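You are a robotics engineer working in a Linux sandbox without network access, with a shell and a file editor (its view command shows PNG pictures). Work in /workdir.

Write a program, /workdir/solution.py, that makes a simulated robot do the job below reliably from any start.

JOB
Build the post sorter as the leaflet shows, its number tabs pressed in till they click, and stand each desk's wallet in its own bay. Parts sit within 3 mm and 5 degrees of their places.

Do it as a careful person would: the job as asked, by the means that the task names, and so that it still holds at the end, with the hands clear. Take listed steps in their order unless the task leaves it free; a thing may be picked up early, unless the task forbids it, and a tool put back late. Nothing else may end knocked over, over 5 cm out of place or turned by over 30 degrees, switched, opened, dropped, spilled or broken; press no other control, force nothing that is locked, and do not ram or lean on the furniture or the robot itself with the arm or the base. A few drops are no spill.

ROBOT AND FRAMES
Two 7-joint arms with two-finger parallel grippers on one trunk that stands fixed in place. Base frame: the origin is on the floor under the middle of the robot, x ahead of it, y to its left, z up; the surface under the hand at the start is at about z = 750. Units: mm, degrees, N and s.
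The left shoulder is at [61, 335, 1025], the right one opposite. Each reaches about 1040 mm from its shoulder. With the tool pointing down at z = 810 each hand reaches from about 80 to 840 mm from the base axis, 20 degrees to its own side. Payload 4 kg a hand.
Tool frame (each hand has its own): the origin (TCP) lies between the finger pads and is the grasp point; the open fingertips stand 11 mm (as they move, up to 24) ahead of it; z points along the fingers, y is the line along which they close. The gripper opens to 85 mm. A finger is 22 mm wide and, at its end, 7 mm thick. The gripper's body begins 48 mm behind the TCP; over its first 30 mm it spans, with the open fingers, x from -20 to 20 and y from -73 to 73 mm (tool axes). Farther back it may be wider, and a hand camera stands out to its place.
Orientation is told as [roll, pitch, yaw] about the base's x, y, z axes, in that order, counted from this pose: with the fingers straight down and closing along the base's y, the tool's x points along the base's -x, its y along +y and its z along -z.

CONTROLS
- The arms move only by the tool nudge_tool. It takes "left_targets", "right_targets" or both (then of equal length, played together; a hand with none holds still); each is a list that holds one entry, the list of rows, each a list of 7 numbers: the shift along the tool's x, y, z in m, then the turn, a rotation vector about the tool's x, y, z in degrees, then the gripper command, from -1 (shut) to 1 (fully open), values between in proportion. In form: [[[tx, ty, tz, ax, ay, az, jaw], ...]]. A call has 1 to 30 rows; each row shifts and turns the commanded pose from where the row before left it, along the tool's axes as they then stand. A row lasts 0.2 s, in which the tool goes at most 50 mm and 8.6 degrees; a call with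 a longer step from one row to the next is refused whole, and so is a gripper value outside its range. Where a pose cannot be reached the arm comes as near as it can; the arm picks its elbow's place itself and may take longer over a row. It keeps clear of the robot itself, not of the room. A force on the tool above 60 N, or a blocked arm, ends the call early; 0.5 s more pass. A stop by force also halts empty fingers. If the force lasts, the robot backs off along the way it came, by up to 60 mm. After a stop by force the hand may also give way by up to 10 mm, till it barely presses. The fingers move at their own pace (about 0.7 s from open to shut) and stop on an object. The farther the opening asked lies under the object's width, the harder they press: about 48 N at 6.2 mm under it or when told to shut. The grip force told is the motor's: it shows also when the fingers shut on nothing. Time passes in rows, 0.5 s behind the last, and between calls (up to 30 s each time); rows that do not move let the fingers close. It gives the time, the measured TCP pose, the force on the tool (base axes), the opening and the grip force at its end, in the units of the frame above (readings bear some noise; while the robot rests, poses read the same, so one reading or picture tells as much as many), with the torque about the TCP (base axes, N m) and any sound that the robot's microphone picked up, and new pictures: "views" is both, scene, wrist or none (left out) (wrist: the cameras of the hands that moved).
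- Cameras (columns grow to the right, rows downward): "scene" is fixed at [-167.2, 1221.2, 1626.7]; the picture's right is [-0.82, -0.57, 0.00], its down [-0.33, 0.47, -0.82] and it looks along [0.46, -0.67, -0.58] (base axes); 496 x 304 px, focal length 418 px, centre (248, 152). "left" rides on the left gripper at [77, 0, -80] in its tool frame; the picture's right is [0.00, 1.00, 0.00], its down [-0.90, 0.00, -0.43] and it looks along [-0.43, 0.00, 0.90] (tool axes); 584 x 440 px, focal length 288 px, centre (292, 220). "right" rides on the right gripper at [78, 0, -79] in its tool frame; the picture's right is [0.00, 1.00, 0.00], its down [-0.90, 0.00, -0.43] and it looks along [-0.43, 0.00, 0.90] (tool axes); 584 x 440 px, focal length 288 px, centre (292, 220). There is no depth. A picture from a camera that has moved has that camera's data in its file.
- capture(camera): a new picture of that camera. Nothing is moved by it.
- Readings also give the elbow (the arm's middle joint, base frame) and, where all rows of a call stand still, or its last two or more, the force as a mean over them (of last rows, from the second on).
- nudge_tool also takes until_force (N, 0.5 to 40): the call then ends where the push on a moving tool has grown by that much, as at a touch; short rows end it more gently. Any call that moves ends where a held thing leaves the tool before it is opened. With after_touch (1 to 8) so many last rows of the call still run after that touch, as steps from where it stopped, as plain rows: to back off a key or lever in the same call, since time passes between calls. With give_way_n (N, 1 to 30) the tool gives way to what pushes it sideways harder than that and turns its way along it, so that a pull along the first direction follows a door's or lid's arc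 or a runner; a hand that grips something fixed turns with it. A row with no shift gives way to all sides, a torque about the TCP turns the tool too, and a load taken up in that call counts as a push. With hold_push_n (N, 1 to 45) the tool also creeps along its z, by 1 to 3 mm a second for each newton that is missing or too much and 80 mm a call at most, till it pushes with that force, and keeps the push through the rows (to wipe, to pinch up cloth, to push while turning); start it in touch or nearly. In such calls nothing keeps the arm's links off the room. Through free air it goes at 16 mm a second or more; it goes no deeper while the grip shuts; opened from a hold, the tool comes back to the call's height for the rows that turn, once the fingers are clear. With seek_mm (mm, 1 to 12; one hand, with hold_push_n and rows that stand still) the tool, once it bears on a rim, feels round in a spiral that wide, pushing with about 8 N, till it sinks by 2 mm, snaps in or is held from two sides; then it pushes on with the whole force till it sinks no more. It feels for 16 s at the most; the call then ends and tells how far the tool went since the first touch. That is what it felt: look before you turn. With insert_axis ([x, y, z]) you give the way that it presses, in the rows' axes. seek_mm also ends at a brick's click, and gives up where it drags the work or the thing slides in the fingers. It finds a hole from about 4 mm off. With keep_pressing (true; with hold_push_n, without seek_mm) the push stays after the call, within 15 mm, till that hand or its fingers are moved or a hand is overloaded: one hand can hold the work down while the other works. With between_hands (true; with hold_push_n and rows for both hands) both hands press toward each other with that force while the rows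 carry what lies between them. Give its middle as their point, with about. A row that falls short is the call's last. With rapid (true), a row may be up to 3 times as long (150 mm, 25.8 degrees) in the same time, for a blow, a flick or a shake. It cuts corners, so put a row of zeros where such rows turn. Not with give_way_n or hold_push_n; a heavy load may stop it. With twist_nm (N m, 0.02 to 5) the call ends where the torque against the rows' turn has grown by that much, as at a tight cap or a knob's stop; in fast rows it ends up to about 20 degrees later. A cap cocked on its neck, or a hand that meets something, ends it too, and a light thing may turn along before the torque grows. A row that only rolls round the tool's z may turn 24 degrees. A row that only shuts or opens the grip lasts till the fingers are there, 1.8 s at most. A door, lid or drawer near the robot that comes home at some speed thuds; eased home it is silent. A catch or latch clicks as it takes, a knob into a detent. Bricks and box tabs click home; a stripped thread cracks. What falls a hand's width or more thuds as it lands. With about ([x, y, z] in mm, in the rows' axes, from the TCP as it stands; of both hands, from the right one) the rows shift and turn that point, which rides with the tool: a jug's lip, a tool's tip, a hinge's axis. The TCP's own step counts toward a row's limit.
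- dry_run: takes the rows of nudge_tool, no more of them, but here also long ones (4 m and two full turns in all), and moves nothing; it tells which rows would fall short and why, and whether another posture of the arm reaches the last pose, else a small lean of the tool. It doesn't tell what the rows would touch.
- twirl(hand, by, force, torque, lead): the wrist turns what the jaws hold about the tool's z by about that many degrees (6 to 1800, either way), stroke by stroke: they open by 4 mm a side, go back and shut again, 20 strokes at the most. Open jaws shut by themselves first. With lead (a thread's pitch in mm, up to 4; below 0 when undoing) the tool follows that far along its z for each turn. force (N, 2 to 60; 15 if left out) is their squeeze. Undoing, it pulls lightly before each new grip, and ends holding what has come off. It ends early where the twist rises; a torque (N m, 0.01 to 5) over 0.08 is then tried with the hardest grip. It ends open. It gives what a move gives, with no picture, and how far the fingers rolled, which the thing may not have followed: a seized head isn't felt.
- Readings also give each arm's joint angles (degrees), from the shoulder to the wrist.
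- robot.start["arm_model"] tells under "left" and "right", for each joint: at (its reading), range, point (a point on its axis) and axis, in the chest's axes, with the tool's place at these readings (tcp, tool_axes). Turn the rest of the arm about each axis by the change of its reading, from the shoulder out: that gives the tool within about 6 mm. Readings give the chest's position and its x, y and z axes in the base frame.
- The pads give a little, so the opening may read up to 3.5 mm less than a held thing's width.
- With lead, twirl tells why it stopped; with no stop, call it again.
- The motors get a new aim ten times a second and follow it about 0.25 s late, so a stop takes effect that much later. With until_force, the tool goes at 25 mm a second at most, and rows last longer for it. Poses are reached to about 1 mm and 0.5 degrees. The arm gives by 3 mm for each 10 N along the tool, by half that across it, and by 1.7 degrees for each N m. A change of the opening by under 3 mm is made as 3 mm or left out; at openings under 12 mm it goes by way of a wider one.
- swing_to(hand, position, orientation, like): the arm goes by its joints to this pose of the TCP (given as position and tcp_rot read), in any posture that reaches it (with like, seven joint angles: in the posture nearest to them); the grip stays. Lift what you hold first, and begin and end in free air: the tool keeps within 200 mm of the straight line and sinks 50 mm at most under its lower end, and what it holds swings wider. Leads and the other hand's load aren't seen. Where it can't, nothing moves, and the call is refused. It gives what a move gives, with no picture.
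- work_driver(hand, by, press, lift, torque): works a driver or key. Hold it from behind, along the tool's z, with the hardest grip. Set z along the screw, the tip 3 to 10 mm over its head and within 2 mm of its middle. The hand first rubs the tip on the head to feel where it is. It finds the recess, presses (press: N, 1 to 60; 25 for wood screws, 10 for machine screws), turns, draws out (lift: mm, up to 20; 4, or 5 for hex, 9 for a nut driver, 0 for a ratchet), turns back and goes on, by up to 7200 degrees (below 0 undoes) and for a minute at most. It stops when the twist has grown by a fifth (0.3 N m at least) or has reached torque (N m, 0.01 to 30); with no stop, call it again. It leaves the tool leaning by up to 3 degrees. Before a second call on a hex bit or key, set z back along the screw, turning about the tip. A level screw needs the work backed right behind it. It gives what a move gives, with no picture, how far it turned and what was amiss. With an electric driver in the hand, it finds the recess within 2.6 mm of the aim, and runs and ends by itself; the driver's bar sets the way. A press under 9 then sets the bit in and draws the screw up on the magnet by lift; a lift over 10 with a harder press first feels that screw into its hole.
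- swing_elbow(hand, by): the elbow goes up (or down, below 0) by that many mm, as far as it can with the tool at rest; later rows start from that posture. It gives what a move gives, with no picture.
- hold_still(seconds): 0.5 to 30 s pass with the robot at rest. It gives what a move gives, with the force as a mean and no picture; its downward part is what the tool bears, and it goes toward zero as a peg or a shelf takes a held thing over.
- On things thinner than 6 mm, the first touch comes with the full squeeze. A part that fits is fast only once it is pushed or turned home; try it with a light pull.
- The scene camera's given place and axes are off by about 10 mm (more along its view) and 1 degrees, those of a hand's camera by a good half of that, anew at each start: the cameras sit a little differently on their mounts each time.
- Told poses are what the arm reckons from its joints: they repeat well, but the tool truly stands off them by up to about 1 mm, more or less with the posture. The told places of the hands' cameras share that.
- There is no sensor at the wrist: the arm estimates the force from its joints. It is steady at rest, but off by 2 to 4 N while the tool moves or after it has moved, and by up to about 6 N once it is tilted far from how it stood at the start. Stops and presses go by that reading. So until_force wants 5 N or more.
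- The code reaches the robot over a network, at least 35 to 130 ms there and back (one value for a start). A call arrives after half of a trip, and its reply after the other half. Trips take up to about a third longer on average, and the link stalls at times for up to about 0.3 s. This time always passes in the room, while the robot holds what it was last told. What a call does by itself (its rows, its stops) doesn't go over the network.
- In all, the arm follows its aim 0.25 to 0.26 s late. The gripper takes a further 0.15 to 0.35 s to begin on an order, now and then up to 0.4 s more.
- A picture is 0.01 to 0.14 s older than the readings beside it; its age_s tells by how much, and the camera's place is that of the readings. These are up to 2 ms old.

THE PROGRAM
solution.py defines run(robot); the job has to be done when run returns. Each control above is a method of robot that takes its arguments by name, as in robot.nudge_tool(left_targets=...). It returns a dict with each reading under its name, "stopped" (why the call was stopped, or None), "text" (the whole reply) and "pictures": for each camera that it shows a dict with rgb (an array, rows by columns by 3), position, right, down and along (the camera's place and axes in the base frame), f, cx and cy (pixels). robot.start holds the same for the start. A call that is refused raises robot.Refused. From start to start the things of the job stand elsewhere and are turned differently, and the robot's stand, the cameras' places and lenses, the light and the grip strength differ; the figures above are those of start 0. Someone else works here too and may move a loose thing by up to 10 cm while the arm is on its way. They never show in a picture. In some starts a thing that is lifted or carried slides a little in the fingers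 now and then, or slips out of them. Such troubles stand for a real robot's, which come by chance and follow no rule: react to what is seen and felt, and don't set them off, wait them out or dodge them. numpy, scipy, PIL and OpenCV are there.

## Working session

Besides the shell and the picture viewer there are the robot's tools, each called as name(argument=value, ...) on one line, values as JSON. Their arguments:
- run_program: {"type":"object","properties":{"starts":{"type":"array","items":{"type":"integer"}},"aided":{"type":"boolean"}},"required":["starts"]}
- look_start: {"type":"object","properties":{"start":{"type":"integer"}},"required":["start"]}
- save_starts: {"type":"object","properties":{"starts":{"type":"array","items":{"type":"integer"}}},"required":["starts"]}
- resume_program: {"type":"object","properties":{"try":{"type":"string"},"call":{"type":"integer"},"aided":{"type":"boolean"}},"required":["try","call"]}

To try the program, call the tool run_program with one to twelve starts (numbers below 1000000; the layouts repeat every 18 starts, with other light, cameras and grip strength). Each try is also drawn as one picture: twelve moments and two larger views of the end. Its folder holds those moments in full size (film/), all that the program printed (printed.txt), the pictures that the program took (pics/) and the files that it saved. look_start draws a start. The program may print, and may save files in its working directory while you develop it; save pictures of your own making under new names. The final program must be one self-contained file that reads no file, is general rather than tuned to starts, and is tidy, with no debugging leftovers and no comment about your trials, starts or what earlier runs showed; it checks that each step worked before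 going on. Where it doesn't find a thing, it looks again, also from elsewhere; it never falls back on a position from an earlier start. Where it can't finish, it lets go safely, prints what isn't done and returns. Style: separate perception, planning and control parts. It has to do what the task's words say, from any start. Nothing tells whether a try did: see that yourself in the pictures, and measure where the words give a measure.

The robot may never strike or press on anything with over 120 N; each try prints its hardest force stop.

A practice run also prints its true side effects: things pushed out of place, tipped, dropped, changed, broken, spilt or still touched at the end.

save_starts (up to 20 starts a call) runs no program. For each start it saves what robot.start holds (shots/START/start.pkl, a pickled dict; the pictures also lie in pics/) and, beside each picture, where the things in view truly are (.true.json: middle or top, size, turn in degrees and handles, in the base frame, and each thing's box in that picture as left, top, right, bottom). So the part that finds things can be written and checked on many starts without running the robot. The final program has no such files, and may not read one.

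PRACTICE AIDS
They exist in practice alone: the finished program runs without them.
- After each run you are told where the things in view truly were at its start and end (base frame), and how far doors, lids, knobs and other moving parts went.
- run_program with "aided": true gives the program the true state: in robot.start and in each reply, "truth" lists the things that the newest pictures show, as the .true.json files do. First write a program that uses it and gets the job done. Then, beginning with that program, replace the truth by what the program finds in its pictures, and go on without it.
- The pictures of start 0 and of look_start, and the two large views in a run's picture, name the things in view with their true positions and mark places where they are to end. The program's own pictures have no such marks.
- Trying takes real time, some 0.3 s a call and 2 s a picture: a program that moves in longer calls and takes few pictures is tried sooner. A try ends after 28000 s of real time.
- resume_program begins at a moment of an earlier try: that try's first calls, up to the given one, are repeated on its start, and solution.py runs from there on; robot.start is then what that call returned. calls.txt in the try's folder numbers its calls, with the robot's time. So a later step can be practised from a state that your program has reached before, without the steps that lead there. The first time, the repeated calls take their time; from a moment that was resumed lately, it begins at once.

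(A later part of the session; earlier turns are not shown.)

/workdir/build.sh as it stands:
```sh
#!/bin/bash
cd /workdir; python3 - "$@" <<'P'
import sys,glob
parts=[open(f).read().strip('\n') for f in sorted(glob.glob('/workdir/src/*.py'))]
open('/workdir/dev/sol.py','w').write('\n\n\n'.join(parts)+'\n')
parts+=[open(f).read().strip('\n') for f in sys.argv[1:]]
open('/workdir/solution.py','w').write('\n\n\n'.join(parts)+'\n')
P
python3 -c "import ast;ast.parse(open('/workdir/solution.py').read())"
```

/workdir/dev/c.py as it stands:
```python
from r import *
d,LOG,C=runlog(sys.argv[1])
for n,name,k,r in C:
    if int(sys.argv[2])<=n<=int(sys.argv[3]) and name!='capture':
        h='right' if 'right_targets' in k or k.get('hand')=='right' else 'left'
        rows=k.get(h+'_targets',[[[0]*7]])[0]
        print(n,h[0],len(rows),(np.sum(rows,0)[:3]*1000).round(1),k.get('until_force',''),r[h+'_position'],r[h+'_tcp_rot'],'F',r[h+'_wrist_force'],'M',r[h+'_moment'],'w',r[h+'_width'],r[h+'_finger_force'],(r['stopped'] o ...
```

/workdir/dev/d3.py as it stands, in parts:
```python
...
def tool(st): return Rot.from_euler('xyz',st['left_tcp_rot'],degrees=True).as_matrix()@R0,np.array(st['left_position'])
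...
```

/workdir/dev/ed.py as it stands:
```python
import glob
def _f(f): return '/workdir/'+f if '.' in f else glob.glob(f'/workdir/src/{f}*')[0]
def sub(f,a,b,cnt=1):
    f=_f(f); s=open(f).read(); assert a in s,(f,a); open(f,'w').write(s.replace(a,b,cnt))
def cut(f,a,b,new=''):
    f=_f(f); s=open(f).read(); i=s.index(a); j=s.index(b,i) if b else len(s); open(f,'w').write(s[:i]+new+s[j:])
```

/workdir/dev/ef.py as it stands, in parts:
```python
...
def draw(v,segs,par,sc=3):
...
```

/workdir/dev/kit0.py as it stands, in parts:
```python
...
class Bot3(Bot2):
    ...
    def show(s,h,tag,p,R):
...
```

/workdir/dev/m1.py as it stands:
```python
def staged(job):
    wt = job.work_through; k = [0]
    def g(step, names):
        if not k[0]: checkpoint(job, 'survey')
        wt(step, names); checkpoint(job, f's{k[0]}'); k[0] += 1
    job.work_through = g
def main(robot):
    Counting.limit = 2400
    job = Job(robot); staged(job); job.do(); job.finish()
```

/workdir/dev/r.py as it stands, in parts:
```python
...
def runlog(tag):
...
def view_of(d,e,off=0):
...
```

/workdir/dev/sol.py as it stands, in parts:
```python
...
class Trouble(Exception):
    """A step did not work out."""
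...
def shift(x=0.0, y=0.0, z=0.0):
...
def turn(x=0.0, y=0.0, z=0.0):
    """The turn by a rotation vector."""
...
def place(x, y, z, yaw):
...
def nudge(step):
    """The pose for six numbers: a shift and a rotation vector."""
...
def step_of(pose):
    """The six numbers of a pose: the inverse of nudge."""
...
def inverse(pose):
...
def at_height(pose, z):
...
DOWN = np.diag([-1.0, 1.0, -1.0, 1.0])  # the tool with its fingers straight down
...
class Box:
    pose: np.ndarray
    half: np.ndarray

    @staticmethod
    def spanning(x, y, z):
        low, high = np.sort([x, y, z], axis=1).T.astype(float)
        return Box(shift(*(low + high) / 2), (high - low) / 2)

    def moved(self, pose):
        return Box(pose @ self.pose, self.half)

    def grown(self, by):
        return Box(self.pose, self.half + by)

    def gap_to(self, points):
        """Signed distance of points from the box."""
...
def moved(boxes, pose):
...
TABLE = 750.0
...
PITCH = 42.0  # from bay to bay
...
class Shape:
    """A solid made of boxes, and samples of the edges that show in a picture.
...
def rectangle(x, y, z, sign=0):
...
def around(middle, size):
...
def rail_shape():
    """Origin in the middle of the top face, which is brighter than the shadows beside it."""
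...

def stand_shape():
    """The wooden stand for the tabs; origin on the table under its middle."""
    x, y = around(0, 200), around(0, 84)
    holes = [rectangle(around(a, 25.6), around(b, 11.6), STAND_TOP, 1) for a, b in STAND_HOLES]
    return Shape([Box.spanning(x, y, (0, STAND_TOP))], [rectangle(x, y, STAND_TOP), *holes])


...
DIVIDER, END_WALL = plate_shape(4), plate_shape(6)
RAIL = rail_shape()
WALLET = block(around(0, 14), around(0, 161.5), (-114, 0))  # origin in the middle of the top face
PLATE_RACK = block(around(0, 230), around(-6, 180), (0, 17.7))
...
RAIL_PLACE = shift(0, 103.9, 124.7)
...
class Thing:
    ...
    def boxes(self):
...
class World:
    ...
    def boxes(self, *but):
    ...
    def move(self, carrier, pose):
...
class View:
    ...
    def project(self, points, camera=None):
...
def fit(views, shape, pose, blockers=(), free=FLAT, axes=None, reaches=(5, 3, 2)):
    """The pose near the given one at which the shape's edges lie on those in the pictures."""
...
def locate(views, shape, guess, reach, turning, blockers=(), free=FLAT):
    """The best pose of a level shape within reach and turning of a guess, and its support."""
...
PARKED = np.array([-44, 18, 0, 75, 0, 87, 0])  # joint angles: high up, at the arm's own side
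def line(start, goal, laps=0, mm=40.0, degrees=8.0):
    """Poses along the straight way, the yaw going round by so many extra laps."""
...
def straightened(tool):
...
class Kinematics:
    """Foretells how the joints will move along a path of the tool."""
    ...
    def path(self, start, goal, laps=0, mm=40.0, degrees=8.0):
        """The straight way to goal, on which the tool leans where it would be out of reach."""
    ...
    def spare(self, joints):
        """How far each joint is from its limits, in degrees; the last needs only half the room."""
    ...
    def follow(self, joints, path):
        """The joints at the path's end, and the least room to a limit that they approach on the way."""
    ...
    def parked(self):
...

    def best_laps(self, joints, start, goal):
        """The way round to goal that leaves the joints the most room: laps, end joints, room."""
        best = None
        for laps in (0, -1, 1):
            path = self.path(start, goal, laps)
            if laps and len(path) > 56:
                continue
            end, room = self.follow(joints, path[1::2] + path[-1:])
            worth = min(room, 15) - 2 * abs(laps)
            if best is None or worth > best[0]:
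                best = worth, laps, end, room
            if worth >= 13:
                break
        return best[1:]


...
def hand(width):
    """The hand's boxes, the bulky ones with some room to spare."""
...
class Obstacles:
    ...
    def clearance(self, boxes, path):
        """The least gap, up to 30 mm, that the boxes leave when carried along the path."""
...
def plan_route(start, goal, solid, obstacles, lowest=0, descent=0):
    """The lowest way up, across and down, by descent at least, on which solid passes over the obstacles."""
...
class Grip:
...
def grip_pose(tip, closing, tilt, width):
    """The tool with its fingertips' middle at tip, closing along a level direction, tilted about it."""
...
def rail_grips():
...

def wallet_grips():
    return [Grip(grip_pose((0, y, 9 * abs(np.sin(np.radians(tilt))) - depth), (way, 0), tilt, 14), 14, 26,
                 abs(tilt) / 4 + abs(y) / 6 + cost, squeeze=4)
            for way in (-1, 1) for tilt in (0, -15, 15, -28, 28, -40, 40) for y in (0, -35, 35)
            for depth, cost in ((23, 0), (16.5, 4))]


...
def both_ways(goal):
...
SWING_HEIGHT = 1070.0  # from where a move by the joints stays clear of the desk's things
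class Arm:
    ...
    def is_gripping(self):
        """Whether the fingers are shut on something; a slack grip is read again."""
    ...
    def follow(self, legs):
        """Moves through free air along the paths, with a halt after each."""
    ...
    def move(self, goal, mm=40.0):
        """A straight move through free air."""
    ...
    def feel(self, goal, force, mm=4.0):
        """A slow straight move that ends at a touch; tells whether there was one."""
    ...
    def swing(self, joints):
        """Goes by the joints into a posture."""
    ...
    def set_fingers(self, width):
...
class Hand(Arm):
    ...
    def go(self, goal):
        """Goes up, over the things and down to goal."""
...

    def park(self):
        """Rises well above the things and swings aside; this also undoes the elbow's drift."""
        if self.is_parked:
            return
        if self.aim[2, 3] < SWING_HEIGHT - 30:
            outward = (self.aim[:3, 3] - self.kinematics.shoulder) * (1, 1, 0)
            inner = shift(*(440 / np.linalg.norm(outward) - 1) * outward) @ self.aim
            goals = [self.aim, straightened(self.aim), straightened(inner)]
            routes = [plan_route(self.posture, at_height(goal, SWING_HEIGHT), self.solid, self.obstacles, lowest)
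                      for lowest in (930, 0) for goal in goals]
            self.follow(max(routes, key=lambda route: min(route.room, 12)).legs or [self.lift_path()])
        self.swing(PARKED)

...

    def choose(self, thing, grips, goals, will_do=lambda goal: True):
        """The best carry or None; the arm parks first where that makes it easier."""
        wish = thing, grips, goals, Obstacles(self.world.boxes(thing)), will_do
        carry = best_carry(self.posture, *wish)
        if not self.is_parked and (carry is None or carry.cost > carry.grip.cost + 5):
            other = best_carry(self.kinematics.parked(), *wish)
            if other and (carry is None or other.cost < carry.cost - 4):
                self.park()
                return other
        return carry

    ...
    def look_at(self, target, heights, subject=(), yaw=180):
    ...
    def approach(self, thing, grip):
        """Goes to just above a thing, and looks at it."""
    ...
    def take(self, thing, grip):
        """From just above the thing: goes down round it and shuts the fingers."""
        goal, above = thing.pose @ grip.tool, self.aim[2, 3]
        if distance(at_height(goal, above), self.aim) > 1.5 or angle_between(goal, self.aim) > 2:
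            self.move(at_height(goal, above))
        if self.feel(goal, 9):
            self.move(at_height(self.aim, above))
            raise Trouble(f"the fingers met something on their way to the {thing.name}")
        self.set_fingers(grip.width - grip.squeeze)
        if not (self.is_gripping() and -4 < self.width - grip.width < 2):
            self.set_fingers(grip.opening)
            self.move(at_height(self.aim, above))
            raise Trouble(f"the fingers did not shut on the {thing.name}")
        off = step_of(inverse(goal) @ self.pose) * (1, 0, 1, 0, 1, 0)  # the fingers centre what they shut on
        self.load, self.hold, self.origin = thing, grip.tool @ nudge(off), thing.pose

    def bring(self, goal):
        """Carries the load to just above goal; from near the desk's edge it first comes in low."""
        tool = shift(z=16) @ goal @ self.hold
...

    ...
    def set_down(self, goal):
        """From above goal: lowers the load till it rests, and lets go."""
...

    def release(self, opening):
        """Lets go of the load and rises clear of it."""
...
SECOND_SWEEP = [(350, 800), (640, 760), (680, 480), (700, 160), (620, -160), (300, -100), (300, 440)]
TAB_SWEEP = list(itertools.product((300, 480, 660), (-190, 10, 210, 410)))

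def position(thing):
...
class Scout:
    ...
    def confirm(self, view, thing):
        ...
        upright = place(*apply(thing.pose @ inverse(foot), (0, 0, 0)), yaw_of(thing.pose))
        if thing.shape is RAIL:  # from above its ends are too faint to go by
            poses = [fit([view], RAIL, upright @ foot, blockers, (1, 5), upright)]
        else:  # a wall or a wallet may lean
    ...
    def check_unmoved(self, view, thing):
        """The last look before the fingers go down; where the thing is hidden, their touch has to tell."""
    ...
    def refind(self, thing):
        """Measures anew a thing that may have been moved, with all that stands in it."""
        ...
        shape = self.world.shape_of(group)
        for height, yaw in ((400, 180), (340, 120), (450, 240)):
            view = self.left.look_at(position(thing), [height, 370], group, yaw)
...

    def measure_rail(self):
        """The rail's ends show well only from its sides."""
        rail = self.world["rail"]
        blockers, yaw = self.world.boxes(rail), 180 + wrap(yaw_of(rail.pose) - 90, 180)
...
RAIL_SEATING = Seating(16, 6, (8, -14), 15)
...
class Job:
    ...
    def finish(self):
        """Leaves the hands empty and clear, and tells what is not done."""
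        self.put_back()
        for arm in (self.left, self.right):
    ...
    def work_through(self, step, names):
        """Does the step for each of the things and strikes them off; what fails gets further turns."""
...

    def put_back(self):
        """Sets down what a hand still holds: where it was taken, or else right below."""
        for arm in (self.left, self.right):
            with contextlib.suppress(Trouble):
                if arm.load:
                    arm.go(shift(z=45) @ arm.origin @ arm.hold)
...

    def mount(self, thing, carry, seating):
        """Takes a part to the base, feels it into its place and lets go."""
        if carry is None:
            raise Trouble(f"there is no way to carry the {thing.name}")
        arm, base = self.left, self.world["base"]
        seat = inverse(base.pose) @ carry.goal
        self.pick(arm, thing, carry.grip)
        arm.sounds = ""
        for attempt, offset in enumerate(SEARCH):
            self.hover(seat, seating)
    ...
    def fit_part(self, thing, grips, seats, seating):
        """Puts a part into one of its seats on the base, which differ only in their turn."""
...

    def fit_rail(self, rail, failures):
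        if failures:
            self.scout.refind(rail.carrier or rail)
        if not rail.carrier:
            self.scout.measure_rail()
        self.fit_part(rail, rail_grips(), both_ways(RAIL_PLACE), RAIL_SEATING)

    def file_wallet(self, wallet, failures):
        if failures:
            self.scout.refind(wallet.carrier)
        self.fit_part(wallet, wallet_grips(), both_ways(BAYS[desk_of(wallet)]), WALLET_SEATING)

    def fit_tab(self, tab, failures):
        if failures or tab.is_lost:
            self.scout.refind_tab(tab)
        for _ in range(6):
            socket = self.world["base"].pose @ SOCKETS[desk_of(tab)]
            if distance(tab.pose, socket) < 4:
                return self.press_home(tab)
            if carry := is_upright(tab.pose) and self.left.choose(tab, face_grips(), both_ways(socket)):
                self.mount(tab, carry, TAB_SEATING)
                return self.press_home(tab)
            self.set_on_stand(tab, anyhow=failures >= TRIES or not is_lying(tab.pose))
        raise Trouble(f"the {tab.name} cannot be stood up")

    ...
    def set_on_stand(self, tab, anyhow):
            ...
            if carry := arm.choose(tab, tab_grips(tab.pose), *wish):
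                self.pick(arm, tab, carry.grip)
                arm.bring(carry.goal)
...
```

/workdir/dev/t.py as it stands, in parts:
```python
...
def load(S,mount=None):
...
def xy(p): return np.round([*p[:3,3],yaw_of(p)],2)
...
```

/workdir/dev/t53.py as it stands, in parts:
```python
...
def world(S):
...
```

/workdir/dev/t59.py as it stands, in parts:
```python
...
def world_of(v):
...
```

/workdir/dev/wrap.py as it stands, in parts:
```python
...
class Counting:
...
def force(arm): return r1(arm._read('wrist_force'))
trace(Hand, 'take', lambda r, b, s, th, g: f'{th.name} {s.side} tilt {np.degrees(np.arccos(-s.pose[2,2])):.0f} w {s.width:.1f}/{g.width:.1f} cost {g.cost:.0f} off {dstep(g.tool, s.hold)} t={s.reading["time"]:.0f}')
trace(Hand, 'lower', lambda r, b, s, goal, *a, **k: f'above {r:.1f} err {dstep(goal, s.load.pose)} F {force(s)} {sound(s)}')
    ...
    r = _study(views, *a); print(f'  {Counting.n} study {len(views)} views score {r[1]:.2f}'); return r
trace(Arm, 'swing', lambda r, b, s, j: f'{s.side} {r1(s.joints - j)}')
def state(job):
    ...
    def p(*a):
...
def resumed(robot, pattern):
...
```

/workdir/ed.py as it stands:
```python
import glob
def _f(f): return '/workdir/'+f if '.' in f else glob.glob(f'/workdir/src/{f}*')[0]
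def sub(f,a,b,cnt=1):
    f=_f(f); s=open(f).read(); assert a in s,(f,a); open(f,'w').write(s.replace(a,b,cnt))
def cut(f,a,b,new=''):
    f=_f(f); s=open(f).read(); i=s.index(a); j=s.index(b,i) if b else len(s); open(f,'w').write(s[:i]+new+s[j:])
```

```bash
cd /workdir/dev; grep -n "rail" ../runs/026_start43/trace.txt | head -8; cat > t56.py <<'EOF'
from r import *
d,LOG,C=runlog(sys.argv[1])
for e in LOG:
    if int(sys.argv[2])<=e['n']<=int(sys.argv[3]): print(e['n'],e['side'],np.round(e['tool'][:3,3]),xy(e['things']['rail'][0]))
EOF
python t56.py 026_start43 205 240; python c.py 026_start43 214 222 | cut -c1-200
```

```text
53:  210 confirm rail True [-0.0, -0.1, 0.0, 0.0, 0.0, 0.1] sup 0.92
54:  212 take rail left tilt 0 w 12.0/12.0 cost 2 off [0.2, 0.0, 0.1, 0.0, -0.1, 0.0] t=347
55:rail: the rail slipped out of the fingers
56:rail: the rail is no longer found
57:rail: the rail is no longer found
58:rail: the rail is no longer found
59:rail: the rail is no longer found
60:rail: the rail is no longer found
206 left [379. 659. 949.] [358.94 660.61 776.    86.59]
210 left [357. 639. 832.] [358.69 660.29 776.    86.49]
216 left [ 300.  660. 1082.] [358.76 660.29 776.    86.6 ]
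219 left [ 330.  711. 1022.] [358.76 660.29 776.    86.6 ]
222 left [ 330.  610. 1132.] [358.76 660.29 776.    86.6 ]
225 left [ 300.  660. 1082.] [358.76 660.29 776.    86.6 ]
228 left [ 329.  711. 1022.] [358.76 660.29 776.    86.6 ]
231 left [ 330.  610. 1132.] [358.76 660.29 776.    86.6 ]
234 left [ 300.  660. 1081.] [358.76 660.29 776.    86.6 ]
237 left [ 329.  711. 1021.] [358.76 660.29 776.    86.6 ]
240 left [ 329.  609. 1132.] [358.76 660.29 776.    86.6 ]
214 l 15 [  -6.2  -50.6 -166.2]  [299.4, 660.0, 1081.4] [0.2, 11.9, -180.0] F [-0.9, -0.4, 0.9] M [0.09, -0.07, 0.0] w 4.0 0.1  
215 l 1 [0. 0. 0.]  [299.5, 660.0, 1081.5] [0.2, 11.9, -179.9] F [-0.9, -0.5, 0.8] M [0.1, -0.08, -0.01] w 4.0 0.1  
217 l 10 [ -9.  -56.2  59.2]  [329.7, 711.2, 1021.8] [-0.1, 11.9, 120.0] F [-1.3, -0.6, -0.2] M [-0.15, -0.23, -0.04] w 4.0 0.1  
218 l 1 [0. 0. 0.]  [329.8, 711.2, 1022.0] [-0.1, 11.9, 120.1] F [-1.3, -0.5, -0.1] M [-0.16, -0.23, -0.05] w 4.0 0.0  
220 l 18 [  27.9   84.  -106.5]  [329.8, 609.6, 1131.5] [0.2, 11.8, -120.1] F [0.0, 0.1, -0.7] M [-0.22, 0.1, -0.18] w 4.0 0.2  
221 l 1 [0. 0. 0.]  [329.7, 609.8, 1131.7] [0.2, 11.8, -120.1] F [0.1, 0.2, -0.7] M [-0.24, 0.11, -0.17] w 4.0 0.1  
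```

```bash
cd /workdir/dev; python r.py 026_start43 2 2.4 none 216:150,170,440,370 219:150,170,440,370 222:150,170,440,370 206:100,100,390,300; ls ../runs/026_start43 ../runs/026_start43/film | head -40
```

```text
../runs/026_start43:
aims.pkl
calls.txt
ck_s0.pkl
ck_s1.pkl
ck_s2.pkl
ck_s3.pkl
ck_s4.pkl
ck_s5.pkl
ck_survey.pkl
film
film.png
log.pkl
log1.pkl
pics
printed.txt
solution.py
trace.txt

../runs/026_start43/film:
00_0s.png
01_43s.png
02_97s.png
03_137s.png
04_199s.png
05_277s.png
06_389s.png
07_552s.png
08_759s.png
09_887s.png
10_1041s.png
11_1172s.png
```

View /workdir/v/a.png

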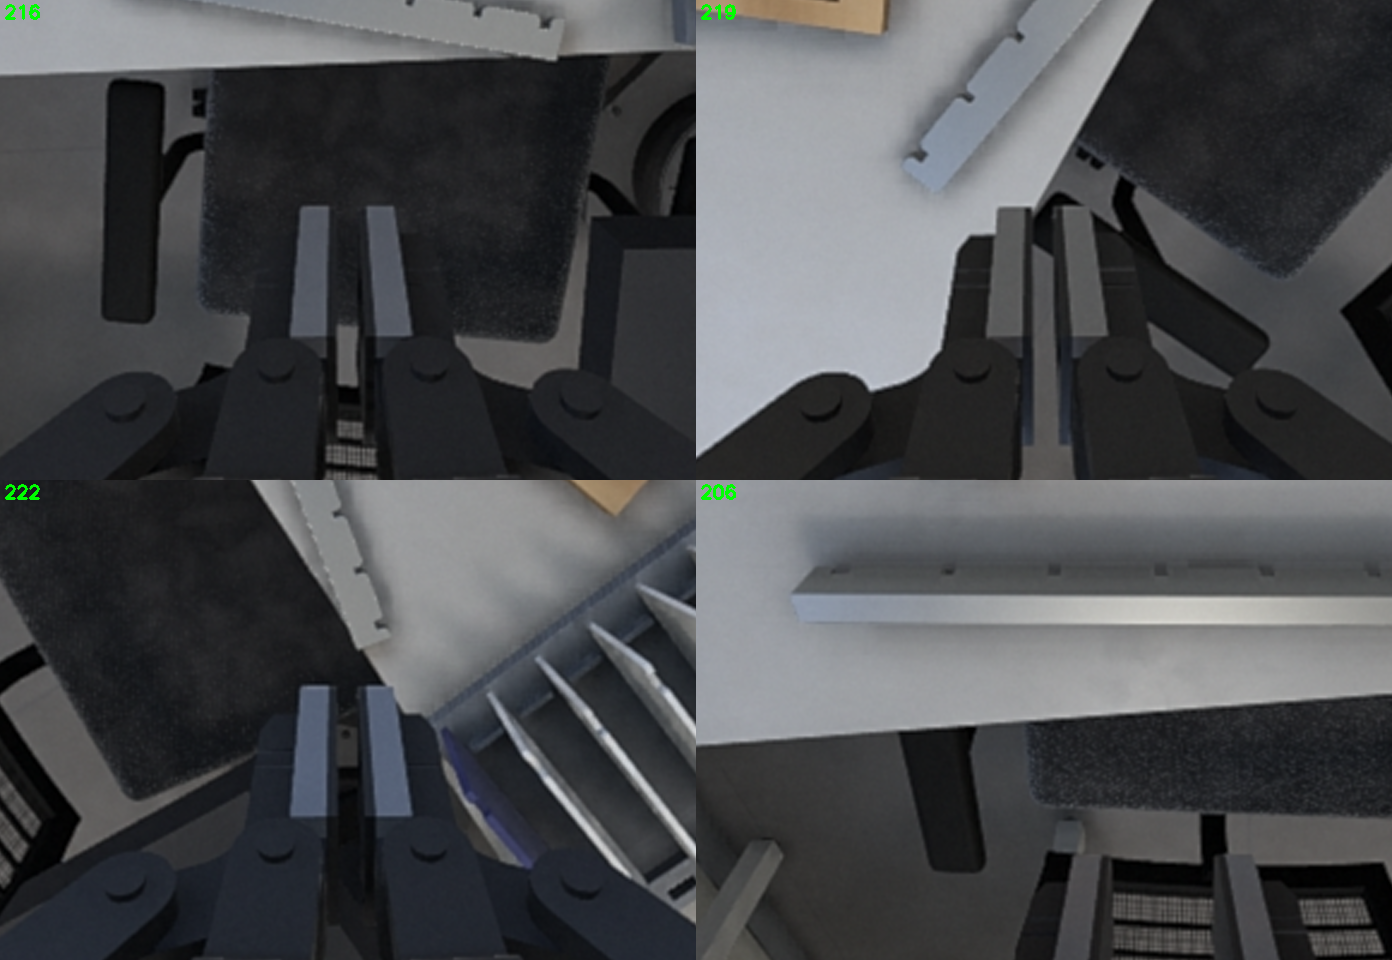

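```bash
cd /workdir; cat > e3.py <<'EOF'
from ed import *
sub('10','''def stand_shape():''','''def toppled_rail_shape():
    """The rail on its side, with the same origin; its notches, which show dark, are toward -y."""
    x, y = around(0, 276), (-26, 0)
    notches = [around(k * PITCH, 6.8 if abs(k) == 3 else 4.8) for k in range(-3, 4)]
    outlines = [([(b, -24, 6), (b, -18, 6), (a, -18, 6), (a, -24, 6)], 1) for a, b in notches]
    return Shape([Box.spanning(x, y, (-6, 6))], [rectangle(x, y, 6), *outlines])


def stand_shape():''')
sub('10','RAIL = rail_shape()\n','RAIL, TOPPLED_RAIL = rail_shape(), toppled_rail_shape()\n')
EOF
python e3.py; ./build.sh dev/wrap.py dev/m1.py; cd dev; cat > t60.py <<'EOF'
from t59 import *
d,LOG,_=runlog(sys.argv[1]); L={e['n']:e for e in LOG}; ims=[]
for n in sys.argv[2:]:
    v=view_of(d,L[int(n)]); w=world_of(v); r=w['rail']; bl=w.boxes(r); out=[]
    for sh,z,tu in ((RAIL,26,90),(TOPPLED_RAIL,6,180)):
        t=time.time(); p,s=locate([v],sh,at_height(r.pose,TABLE+z),130,tu,bl); print(n,z,xy(p),round(s,2),round(time.time()-t,1),end=' | ')
    print(); c=v.project(p[:3,3]); ims.append(draw(v,[(sh,p)],3,(c[0]-120,c[1]-70,c[0]+120,c[1]+70)))
show(ims[:4],2)
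EOF
python t60.py 026_start43 216 219 222 206 203 210 | head
```

```text
216 26 [304.42 665.78 776.    91.93] 0.47 0.1 | 216 6 [320.51 661.73 756.    80.36] 0.98 0.2 | 
219 26 [304.6  667.18 776.    91.97] 0.58 0.1 | 219 6 [320.01 661.99 756.    80.35] 0.97 0.2 | 
222 26 [303.81 662.43 776.    91.86] 0.53 0.1 | 222 6 [320.51 662.07 756.    80.29] 0.99 0.2 | 
206 26 [358.8  660.5  776.    86.58] 0.97 0.1 | 206 6 [345.85 660.24 756.    86.74] 0.43 0.2 | 
203 26 [358.53 660.17 776.    86.36] 0.97 0.1 | 203 6 [371.44 657.96 756.   -93.58] 0.55 0.2 | 
210 26 [358.78 660.72 776.    86.59] 0.92 0.1 | 210 6 [347.65 577.84 756.   -93.37] 0.38 0.2 | 
```

View /workdir/v/a.png

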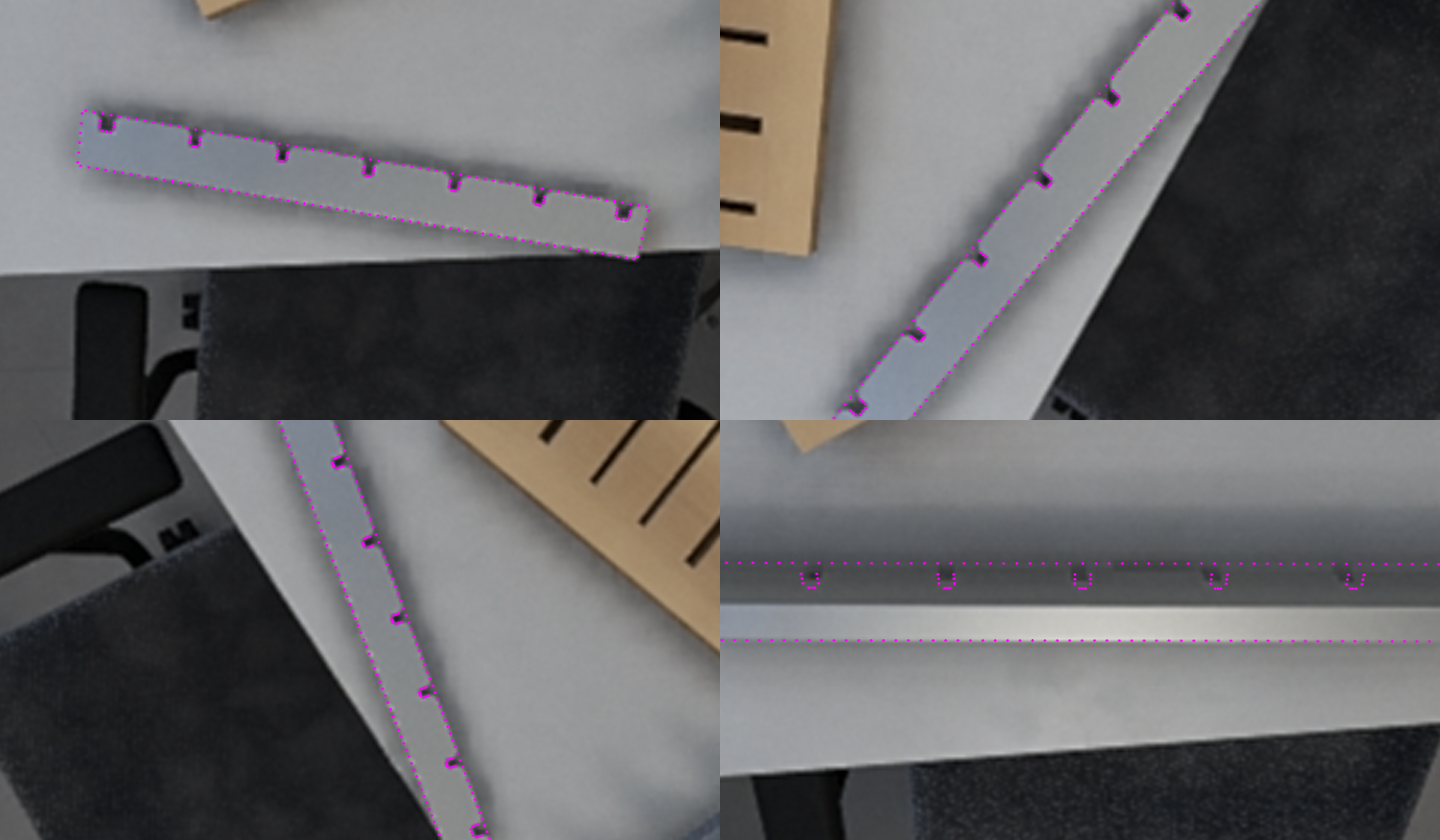

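```bash
cd /workdir/dev; cat > t61.py <<'EOF'
from t import *
st=pickle.load(open('/workdir/shots/0/start.pkl','rb')); KL,KR=Kinematics(st,'left'),Kinematics(st,'right'); print(KL.limits.T, xy(KL.parked().tool@DOWN), xy(KR.parked().tool@DOWN))
def mv(K,j,a,b):
    laps,e,r=K.best_laps(j,a,b); return e,r,laps
res=[]
for x,y,z,yaw,roll,side in itertools.product((400,500),(0,100),(1040,),(-45,0,45),(25,45),(1,-1)):
    M=place(x,y,z,yaw+180)@turn(x=-roll)     # toppled upper side = rail -y -> world +y
    T=M@turn(x=90)
    g2=M@grip_pose((side*30,0,-12),(0,-side),40,12)
    if (inverse(M)@g2)[0,2]*side>0: g2=M@grip_pose((side*30,0,-12),(0,-side),-40,12); tl=-40
    else: tl=40
    g3=M@grip_pose((-side*21,0,-18),(0,side),0,12)
    p=KR.parked(); e,r2,l2=mv(KR,p.joints,p.tool,g2@shift(z=-90)); e2,r2b,_=mv(KR,e,g2@shift(z=-90),g2)
    out=[r2,r2b]; laps=[l2]; gaps=[Obstacles(moved(hand(28),g2)).clearance(hand(28),[g3@shift(z=-k) for k in (0,30,60,90)])]
    for way in (1,-1):
        g1=T@grip_pose((-side*21,-13,-3),(0,way),0,26); p=KL.parked()
        e,r1,l1=mv(KL,p.joints,p.tool,g1); e1=e; e,r1b,_=mv(KL,e,g1,g1@shift(z=-90)); l3,e,r3=KL.best_laps(e,g1@shift(z=-90),g3@shift(z=-90)); e,r4,_=mv(KL,e,g3@shift(z=-90),g3)
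        gaps.append(Obstacles(moved(hand(28),g2)).clearance(hand(42),[g1])); gaps.append(Obstacles(moved(hand(28),g2)+moved(RAIL.boxes,M)).clearance(hand(42),KL.path(g1@shift(z=-90),g3@shift(z=-90),l3)))
        out+=[r1,r1b,r3,r4]; laps+=[l1,l3]
    res.append((min(out),(x,y,z,yaw,roll,side,tl),laps,np.round(gaps),(inverse(M)@g2)[0,0].round(1),(inverse(M)@g3)[0,0].round(1)))
for r in sorted(res,key=lambda r:-r[0])[:16]: print(r)
EOF
python t61.py | head -30
```

```text
[[-125.  -40. -120.   15. -175.   10. -175.]
 [ 125.  110.  120.  145.  175.  117.  175.]] [ 380.4   637.5  1099.02 -135.99] [ 380.46 -637.34 1099.08  136.01]
(np.float64(-2.3217955717871064), (500, 0, 1040, -45, 45, 1, -40), [0, 0, 0, 0, 0], array([11., 30., 30., 30., 11.]), np.float64(0.8), np.float64(-1.0))
(np.float64(-10.575819019870764), (500, 0, 1040, 0, 25, 1, -40), [1, 0, 0, 0, 0], array([11., 30., 26., 30., 19.]), np.float64(0.8), np.float64(-1.0))
(np.float64(-10.949278150146597), (500, 0, 1040, -45, 25, -1, -40), [0, 0, 0, 0, 0], array([ 11.,  30., -10.,  30.,  30.]), np.float64(-0.8), np.float64(1.0))
(np.float64(-11.596210121415709), (500, 0, 1040, -45, 25, 1, -40), [0, 0, 0, 0, 0], array([11., 30., 30., 30.,  5.]), np.float64(0.8), np.float64(-1.0))
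(np.float64(-12.328760292610184), (500, 100, 1040, -45, 45, 1, -40), [0, 0, 0, 0, 0], array([11., 30., 30., 30., 24.]), np.float64(0.8), np.float64(-1.0))
(np.float64(-13.714515329684474), (500, 100, 1040, -45, 25, 1, -40), [0, 0, 0, 0, 0], array([11., 30., 30., 30., 22.]), np.float64(0.8), np.float64(-1.0))
(np.float64(-13.824220728190284), (500, 100, 1040, 0, 45, 1, -40), [1, 0, 0, 0, 0], array([11., 30., 30., 30., 27.]), np.float64(0.8), np.float64(-1.0))
(np.float64(-14.06119054047278), (400, 100, 1040, 45, 25, 1, -40), [0, 0, 0, 1, 0], array([11., 29., 30., 29., 24.]), np.float64(0.8), np.float64(-1.0))
(np.float64(-14.42429829356837), (500, 100, 1040, 45, 25, 1, -40), [0, 0, 0, 1, 0], array([11., 30., 30., 30., 24.]), np.float64(0.8), np.float64(-1.0))
(np.float64(-15.2857944064028), (400, 0, 1040, -45, 45, 1, -40), [0, 0, 0, 0, 0], array([11., 30., 30., 30., 24.]), np.float64(0.8), np.float64(-1.0))
(np.float64(-16.646469329435064), (400, 0, 1040, -45, 25, 1, -40), [0, 0, 0, 0, 0], array([11., 30., 30., 30., 25.]), np.float64(0.8), np.float64(-1.0))
(np.float64(-17.816497244880196), (400, 0, 1040, 0, 45, 1, -40), [0, 0, 0, 0, 0], array([11., 30., 21., 30., 21.]), np.float64(0.8), np.float64(-1.0))
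(np.float64(-17.865172535711082), (500, 100, 1040, 0, 25, 1, -40), [1, 0, 0, 0, 0], array([11., 30., 30., 30., 28.]), np.float64(0.8), np.float64(-1.0))
(np.float64(-17.87564351290041), (400, 100, 1040, 0, 25, 1, -40), [1, 0, 0, 0, 0], array([11., 30., 30., 30., 24.]), np.float64(0.8), np.float64(-1.0))
(np.float64(-18.646083701489005), (400, 0, 1040, 45, 25, 1, -40), [0, 0, 0, 1, 0], array([11., 30., 30., 30., 24.]), np.float64(0.8), np.float64(-1.0))
(np.float64(-19.557123842505575), (400, 0, 1040, 0, 25, 1, -40), [1, 0, 0, 0, 0], array([11., 30., 30., 30., 24.]), np.float64(0.8), np.float64(-1.0))
```

```bash
cd /workdir/dev; cat > t61.py <<'EOF'
from t import *
st=pickle.load(open('/workdir/shots/0/start.pkl','rb')); KL,KR=Kinematics(st,'left'),Kinematics(st,'right')
def mv(K,j,a,b):
    laps,e,r=K.best_laps(j,a,b); return e,r,laps
def ev(par,side):
    x,y,z,yaw,roll,yaw2=par
    M=place(x,y,z,yaw)@turn(x=-roll); M2=place(x,y,z,yaw2); T=M@turn(x=90); B=shift(z=-90)
    G2=grip_pose((side*30,0,-12),(0,-side),-40,12); g2=M@G2; h2=M2@G2
    g3=M2@grip_pose((-side*21,0,-18),(0,side),0,12)
    p=KR.parked(); e,r2,l2=mv(KR,p.joints,p.tool,g2@B); e2,r2b,_=mv(KR,e,g2@B,g2); e2,r2c,l=mv(KR,e2,g2,h2); e2,r2d,_=mv(KR,e2,h2,h2@B)
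    out=[r2,r2b,r2c,r2d]; laps=[l2,l]
    if min(out)<0: return min(out)-50,out,laps
    p=KL.parked(); e,r3,l3=mv(KL,p.joints,p.tool,g3@B); e,r4,_=mv(KL,e,g3@B,g3); out+=[r3,r4]; laps+=[l3]
    for way in (1,-1):
        g1=T@grip_pose((-side*21,-13,-3),(0,way),0,26)
        e,r1,l1=mv(KL,p.joints,p.tool,g1); e,r1b,_=mv(KL,e,g1,g1@B); e,r1c,l4=mv(KL,e,g1@B,g3@B)
        out+=[r1,r1b,r1c]; laps+=[l1,l4]
    return min(out),np.round(out),laps
rng=np.random.default_rng(int(sys.argv[1])); side=int(sys.argv[2]); lo=np.array([350,-100,1000,120,20,180*(side>0)+0]); hi=np.array([620,200,1060,240,70,180*(side>0)+180]); res=[]
for _ in range(250):
    p=np.round(rng.uniform(lo,hi)/5)*5; res.append((*ev(p,side),p))
res.sort(key=lambda r:-r[0])
for b in res[:3]:
    for _ in range(70):
        p=np.clip(np.round((b[3]+rng.normal(0,1,6)*(hi-lo)/12)/5)*5,lo,hi); c=(*ev(p,side),p); b=max(b,c,key=lambda r:r[0])
    print(side,b)
EOF
export OMP_NUM_THREADS=1; (python t61.py 0 1 > /tmp/a.txt 2>&1 & python t61.py 0 -1 > /tmp/b.txt 2>&1; wait); cat /tmp/a.txt /tmp/b.txt | head
```

```text
1 (np.float64(15.49726305356404), array([15., 16., 81., 66., 29., inf, 29., 47., 28., 16., 22., 18.]), [0, 0, 0, 0, 0, 0, 0], array([ 515.,  190., 1000.,  215.,   45.,  265.]))
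1 (np.float64(11.021213076316371), array([15., 24., 94., 29., 21., 70., 18., 38., 16., 11., 28., 12.]), [0, 0, 0, 0, 0, 0, 0], array([ 505.,  100., 1035.,  220.,   35.,  290.]))
1 (np.float64(10.052289611751107), array([13., 11., 88., 34., 10., 15., 53., 61., 10., 14., 43., 10.]), [0, 0, 0, 0, 0, -1, 1], array([ 615.,  -20., 1025.,  190.,   40.,  270.]))
-1 (np.float64(22.58348090726416), array([49., 54., 39., 26., 26., 33., 46., 27., 36., 25., 24., 23.]), [0, 0, 0, 0, 0, 0, 0], array([ 425.,   90., 1030.,  155.,   65.,  120.]))
-1 (np.float64(19.758376410459817), array([26., 59., 53., 29., 23., 27., 42., 31., 23., 20., 25., 21.]), [0, 0, 0, 0, 0, 0, 0], array([ 400.,   50., 1045.,  160.,   55.,  115.]))
-1 (np.float64(26.872051151468654), array([39., 37., 32., 52., 41., 48., 38., 33., 41., 27., 30., 27.]), [0, 0, 0, 0, 0, 0, 0], array([ 370.,   60., 1000.,  150.,   60.,  100.]))
```

```bash
cd /workdir && cat > e4.py <<'EOF'
from ed import *
sub('10','''    pose: np.ndarray
    carrier: "Thing" = None  # what it stands in
    is_lost: bool = False  # then pose tells only where to look first

''','''    pose: np.ndarray
    carrier: "Thing" = None  # what it stands in
    is_lost: bool = False  # then pose tells only where to look first

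    def __post_init__(self):
        self.first_pose = self.pose

''')
sub('32','''def wallet_grips():''','''def toppled_rail_grips():
    return [Grip(grip_pose((21, -13, -3.5), (0, way), 0, 26), 26, 26 + spare, 16 - spare)
            for way in (-1, 1) for spare in (16, 8)]


# How a toppled rail is righted, in the air between the arms: its pose as the left hand offers it, with
# the right hand's grip, and its pose as the right hand offers it back, with the left hand's.
RAIL_HANDOVERS = [
    (place(400, 80, 1020, 152) @ turn(x=30), Grip(turn(x=-90) @ grip_pose((-30, 0, -12), (0, 1), -40, 12), 12, 36)),
    (place(400, 80, 1020, 110) @ turn(x=90), Grip(turn(x=-90) @ grip_pose((21, 0, -18), (0, -1), 0, 12), 12, 36))]


def wallet_grips():''')
cut('40','''    def park(self):''','''    def choose(''','''    def swing_over(self, joints):
        """Rises well above the things and swings into a posture; this also undoes the elbow's drift."""
        if self.aim[2, 3] < SWING_HEIGHT - 30:
            above = at_height(self.aim, SWING_HEIGHT)
            outward = (above[:3, 3] - self.kinematics.shoulder) * (1, 1, 0)
            inner = shift(*(440 / np.linalg.norm(outward) - 1) * outward) @ above
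            routes = [plan_route(self.posture, goal, self.solid, self.obstacles, lowest)
                      for lowest in (930, 0) for goal in (above, straightened(above), straightened(inner))]
            best = max(routes, key=lambda route: min(route.room, 12))
            self.follow(best.legs or [self.kinematics.path(self.aim, above)])
        self.swing(joints)

    def park(self):
        if not self.is_parked:
            self.swing_over(PARKED)

''')
cut('40','''        if self.feel(goal, 9):
            self.move(at_height(self.aim, above))''','''    def bring(''','''        self.grasp(thing, grip)

    def grasp(self, thing, grip):
        """Feels its way straight to the grip and shuts the fingers; backs off where that fails."""
        start, goal = self.aim, thing.pose @ grip.tool
        if self.feel(goal, 9):
            self.move(start)
            raise Trouble(f"the fingers met something on their way to the {thing.name}")
        self.set_fingers(grip.width - grip.squeeze)
        if not (self.is_gripping() and -4 < self.width - grip.width < 2):
            self.set_fingers(grip.opening)
            self.move(start)
            raise Trouble(f"the fingers did not shut on the {thing.name}")
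        off = step_of(inverse(goal) @ self.pose) * (1, 0, 1, 0, 1, 0)  # the fingers centre what they shut on
        self.load, self.hold, self.origin = thing, grip.tool @ nudge(off), thing.pose

    def hand_over(self, pose, grip):
        """Holds the load out at pose till the partner has it by the grip, and draws back."""
        self.move(pose @ self.hold)
        self.partner.set_fingers(grip.opening)
        for back in (110, 40):
            self.partner.move(self.load.pose @ grip.tool @ shift(z=-back))
        self.partner.grasp(self.load, grip)
        self.partner.origin, self.load = self.origin, None
        self.set_fingers(self.width + 24)
        self.move(self.aim @ shift(z=-110))

''')
cut('45','''    def measure_rail(self):''','''        rail = self.world["rail"]''','''    def refind_rail(self):
        """Looks for the rail on the desk round where it was; it may have toppled."""
        rail = self.world["rail"]
        for height, yaw in LOOKS:
            view = self.left.look_at(position(rail), [height, 370], [rail], yaw)
            matches = [(shape, *locate([view], shape, at_height(rail.pose, TABLE + z), 160, 180, self.world.boxes(rail)))
                       for shape, z in ((RAIL, 26), (TOPPLED_RAIL, 6))]
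            shape, pose, share = max(matches, key=lambda match: match[2])
            if share > 0.65:
                rail.shape, rail.pose = shape, pose
                return
        raise Trouble("the rail is no longer found")

    def measure_rail(self):
        """The rail's ends show well only from its sides."""
''')
sub('45','''        for height, yaw in ((400, 180), (340, 120), (450, 240)):''','''        for height, yaw in LOOKS:''')
sub('45','''TAB_SWEEP = ''','''LOOKS = [(400, 180), (340, 120), (450, 240)]  # the camera's heights and yaws for a thing that is looked for again
TAB_SWEEP = ''')
sub('45','''        if thing.shape is RAIL:  # from above its ends are too faint to go by
            poses = [fit([view], RAIL, upright @ foot, blockers, (1, 5), upright)]''','''        if thing.shape in (RAIL, TOPPLED_RAIL):  # from close above its ends are too faint to go by
            poses = [fit([view], thing.shape, upright @ foot, blockers, (1, 5), upright)]''')
cut('50','''    def fit_rail(self''','''    def file_wallet(''','''    def fit_rail(self, rail, failures):
        if failures and rail.carrier:
            self.scout.refind(rail.carrier)
        elif failures:
            self.scout.refind_rail()
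        if rail.shape is TOPPLED_RAIL:
            self.right_rail(rail)
        if not rail.carrier:
            self.scout.measure_rail()
        self.fit_part(rail, rail_grips(), both_ways(RAIL_PLACE), RAIL_SEATING)

    def right_rail(self, rail):
        """Stands the toppled rail where it first stood; the right hand turns it while the left changes its grip."""
        arm = self.left
        self.pick(arm, rail, arm.choose(rail, toppled_rail_grips(), [rail.pose]))
        arm.swing_over(arm.kinematics.joints_for(RAIL_HANDOVERS[0][0] @ arm.hold))
        for giver, (pose, grip) in zip((self.left, self.right), RAIL_HANDOVERS):
            giver.hand_over(pose, grip)
        rail.shape, arm.hold = RAIL, turn(x=90) @ arm.hold
        arm.origin = max(both_ways(rail.first_pose),
                         key=lambda pose: plan_route(arm.posture, pose @ arm.hold, arm.solid, arm.obstacles).room)
        arm.put_back()

''')
cut('50','''    def put_back(self):''','''    def mount(''','''    def empty_hands(self):
        """Sets down what a hand still holds: where it was taken, or else right below."""
        for arm in (self.left, self.right):
            with contextlib.suppress(Trouble):
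                if arm.load:
                    arm.put_back()
            with contextlib.suppress(Trouble):
                if arm.load:
                    arm.set_down(at_height(arm.load.pose, arm.origin[2, 3]))

    def pick(self, arm, thing, carry):
        if carry is None:
            raise Trouble(f"there is no way to carry the {thing.name}")
        self.scout.check_unmoved(arm.approach(thing, carry.grip), thing)
        arm.take(thing, carry.grip)

''')
sub('50','''        if carry is None:
            raise Trouble(f"there is no way to carry the {thing.name}")
        arm, base = self.left, self.world["base"]
        seat = inverse(base.pose) @ carry.goal
        self.pick(arm, thing, carry.grip)
        arm.sounds = ""
''','''        arm, base = self.left, self.world["base"]
        self.pick(arm, thing, carry)
        seat, arm.sounds = inverse(base.pose) @ carry.goal, ""
''')
sub('50','self.pick(arm, tab, carry.grip)','self.pick(arm, tab, carry)')
sub('50','self.put_back()','self.empty_hands()',5)
sub('40','''    def release(self, opening):''','''    def put_back(self):
        self.go(shift(z=45) @ self.origin @ self.hold)
        self.set_down(self.origin)

    def release(self, opening):''')
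sub('30','''    def best_laps(self''','''    def joints_for(self, tool):
        """The joints with which the arm comes to that pose from where it parks."""
        return self.follow(PARKED, line(self.parked().tool, tool))[0]

    def best_laps(self''')
EOF
python e4.py; ./build.sh dev/wrap.py dev/m1.py; cd dev; cat > t62.py <<'EOF'
from t import *
st=pickle.load(open('/workdir/shots/0/start.pkl','rb')); KL,KR=Kinematics(st,'left'),Kinematics(st,'right')
(T1,G2),(T2,G3)=RAIL_HANDOVERS; B=shift(z=-110); R=TOPPLED_RAIL.boxes
def chain(K,j,poses):
    out=[]
    for a,b in zip(poses,poses[1:]): j,r=K.follow(j,K.path(a,b)); out.append(round(min(r,99)))
    return out
print('right',chain(KR,PARKED,[KR.parked().tool,T1@G2.tool@B,T1@G2.tool,T2@G2.tool,T2@G2.tool@B]))
for g in toppled_rail_grips()[::2]:
    g1=T1@g.tool; j=KL.joints_for(g1); print(j,KL.spare(j).min(),chain(KL,j,[g1,g1@B,T2@G3.tool@B,T2@G3.tool]))
    O=Obstacles(moved(hand(26),g1)+moved(R,T1)+[Box.spanning((420,1000),(-400,-100),(750,950))]); print(' in',O.clearance(hand(36),KR.path(KR.parked().tool,T1@G2.tool@B,mm=10)+KR.path(T1@G2.tool@B,T1@G2.tool,mm=5)))
    O=Obstacles(moved(hand(12),T1@G2.tool)); print(' out',O.clearance(hand(50),KL.path(g1,g1@B,mm=5)))
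    O=Obstacles(moved(hand(50),g1@B)); print(' turn',O.clearance(hand(12)+moved(R,inverse(G2.tool)),KR.path(T1@G2.tool,T2@G2.tool,degrees=3)))
    O=Obstacles(moved(hand(12),T2@G2.tool)); print(' in2',O.clearance(hand(36),KL.path(g1@B,T2@G3.tool@B,degrees=3)),O.clearance(hand(36),KL.path(T2@G3.tool@B,T2@G3.tool,mm=5)))
    O=Obstacles(moved(hand(12),T2@G3.tool)); print(' out2',O.clearance(hand(36),KR.path(T2@G2.tool,T2@G2.tool@B,mm=5)))
EOF
python t62.py | head -20
```

```text
right [29, 47, 42, 34]
[   8.11   17.52   -4.71   96.48  -28.29   76.44 -155.42] 39.16972966269708 [21, 20, 52]
 in 11.99999999999988
 out 30.0
 turn 30.0
 in2 30.0 10.841122499991316
 out2 11.960910869807265
[-11.59  20.46 -31.83  95.82 -19.93  72.6   15.97] 44.40499268398358 [25, 42, 45]
 in 11.99999999999988
 out 30.0
 turn 30.0
 in2 30.0 10.841122499991316
 out2 11.960910869807265
```

```bash
cd /workdir; cat > dev/m2.py <<'EOF'
def main(robot):
    job = resumed(robot, '026_start43/ck_s1.pkl'); Counting.limit = 900; Counting.n = 213
    job.left.aim = job.left.pose; job.left.jaw = 8 / 85 - 1
    job.work_through(lambda rail, failures: job.fit_rail(rail, failures + 1), ['rail'])
EOF
sed -i "s/trace(Hand, 'take'/trace(Hand, 'grasp'/" dev/wrap.py; sed -i "s/trace(Arm, 'swing'/trace(Scout, 'refind_rail', lambda r, b, s: f'{r1(s.world[\"rail\"].pose[:3,3])}')\ntrace(Arm, 'swing'/" dev/wrap.py; sed -i "s/ take / (?:take|grasp) /2; s/(\\\\d+) take /(\\\\d+) (?:take|grasp) /" dev/t55.py; ./build.sh dev/wrap.py dev/m2.py; sed -n 212,214p runs/026_start43/calls.txt | cut -c1-200
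```

```text
212 346.8 s nudge_tool
213 348.5 s nudge_tool
214 352.1 s nudge_tool
```

resume_program(try="026_start43", call=213)

```text
start 43: the program ran to its end; ended at 458 s after 57 calls; force stops 0; side effects: none; picture: runs/027_start43/film.png
truly, at the start (base frame, mm): sorter base middle [465.0, 349.0, 766.0], turned 9.0 degrees; bay divider middle [506.0, 755.0, 809.0], turned -68.0 degrees; end wall middle [518.0, 724.0, 809.0], turned -68.0 degrees; bay divider middle [530.0, 694.0, 809.0], turned -68.0 degrees; bay divider middle [543.0, 663.0, 809.0], turned -68.0 degrees; end wall middle [555.0, 632.0, 809.0], turned -68.0 degrees; bay divider middle [567.0, 602.0, 809.0], turned -68.0 degrees; bay divider middle [580.0, 571.0, 809.0], turned -68.0 degrees; comb rail middle [359.0, 660.0, 763.0], turned -94.0 degrees; red post wallet middle [675.0, 32.0, 811.0], turned -90.0 degrees; orange post wallet middle [675.0, -44.0, 811.0], turned -90.0 degrees; yellow post wallet middle [674.0, 146.0, 811.0], turned -90.0 degrees; green post wallet middle [675.0, -6.0, 811.0], turned -90.0 degrees; blue post wallet middle [674.0, 108.0, 811.0], turned -90.0 degrees; purple post wallet middle [674.0, 70.0, 811.0], turned -90.0 degrees; red number tab middle [404.0, -110.0, 757.0], turned -148.0 degrees
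truly, at the end (base frame, mm): sorter base middle [465.0, 349.0, 766.0], turned 9.0 degrees; bay divider middle [378.0, 357.0, 811.0], turned 9.0 degrees; end wall middle [337.0, 350.0, 811.0], turned 9.0 degrees; bay divider middle [420.0, 363.0, 811.0], turned 9.0 degrees; bay divider middle [461.0, 370.0, 811.0], turned 9.0 degrees; end wall middle [586.0, 389.0, 811.0], turned 9.0 degrees; bay divider middle [544.0, 383.0, 811.0], turned 9.0 degrees; bay divider middle [503.0, 376.0, 811.0], turned 9.0 degrees; comb rail middle [448.0, 452.0, 862.0], turned -171.0 degrees; red post wallet middle [675.0, 32.0, 811.0], turned -90.0 degrees; orange post wallet middle [675.0, -44.0, 811.0], turned -90.0 degrees; yellow post wallet middle [674.0, 146.0, 811.0], turned -90.0 degrees; green post wallet middle [675.0, -6.0, 811.0], turned -90.0 degrees; blue post wallet middle [674.0, 108.0, 811.0], turned -90.0 degrees; purple post wallet middle [674.0, 70.0, 811.0], turned -90.0 degrees; red number tab middle [404.0, -110.0, 757.0], turned -148.0 degrees

real 131 calls 270 {'nudge_tool': 109, 'capture': 4, 'swing_to': 15}
```

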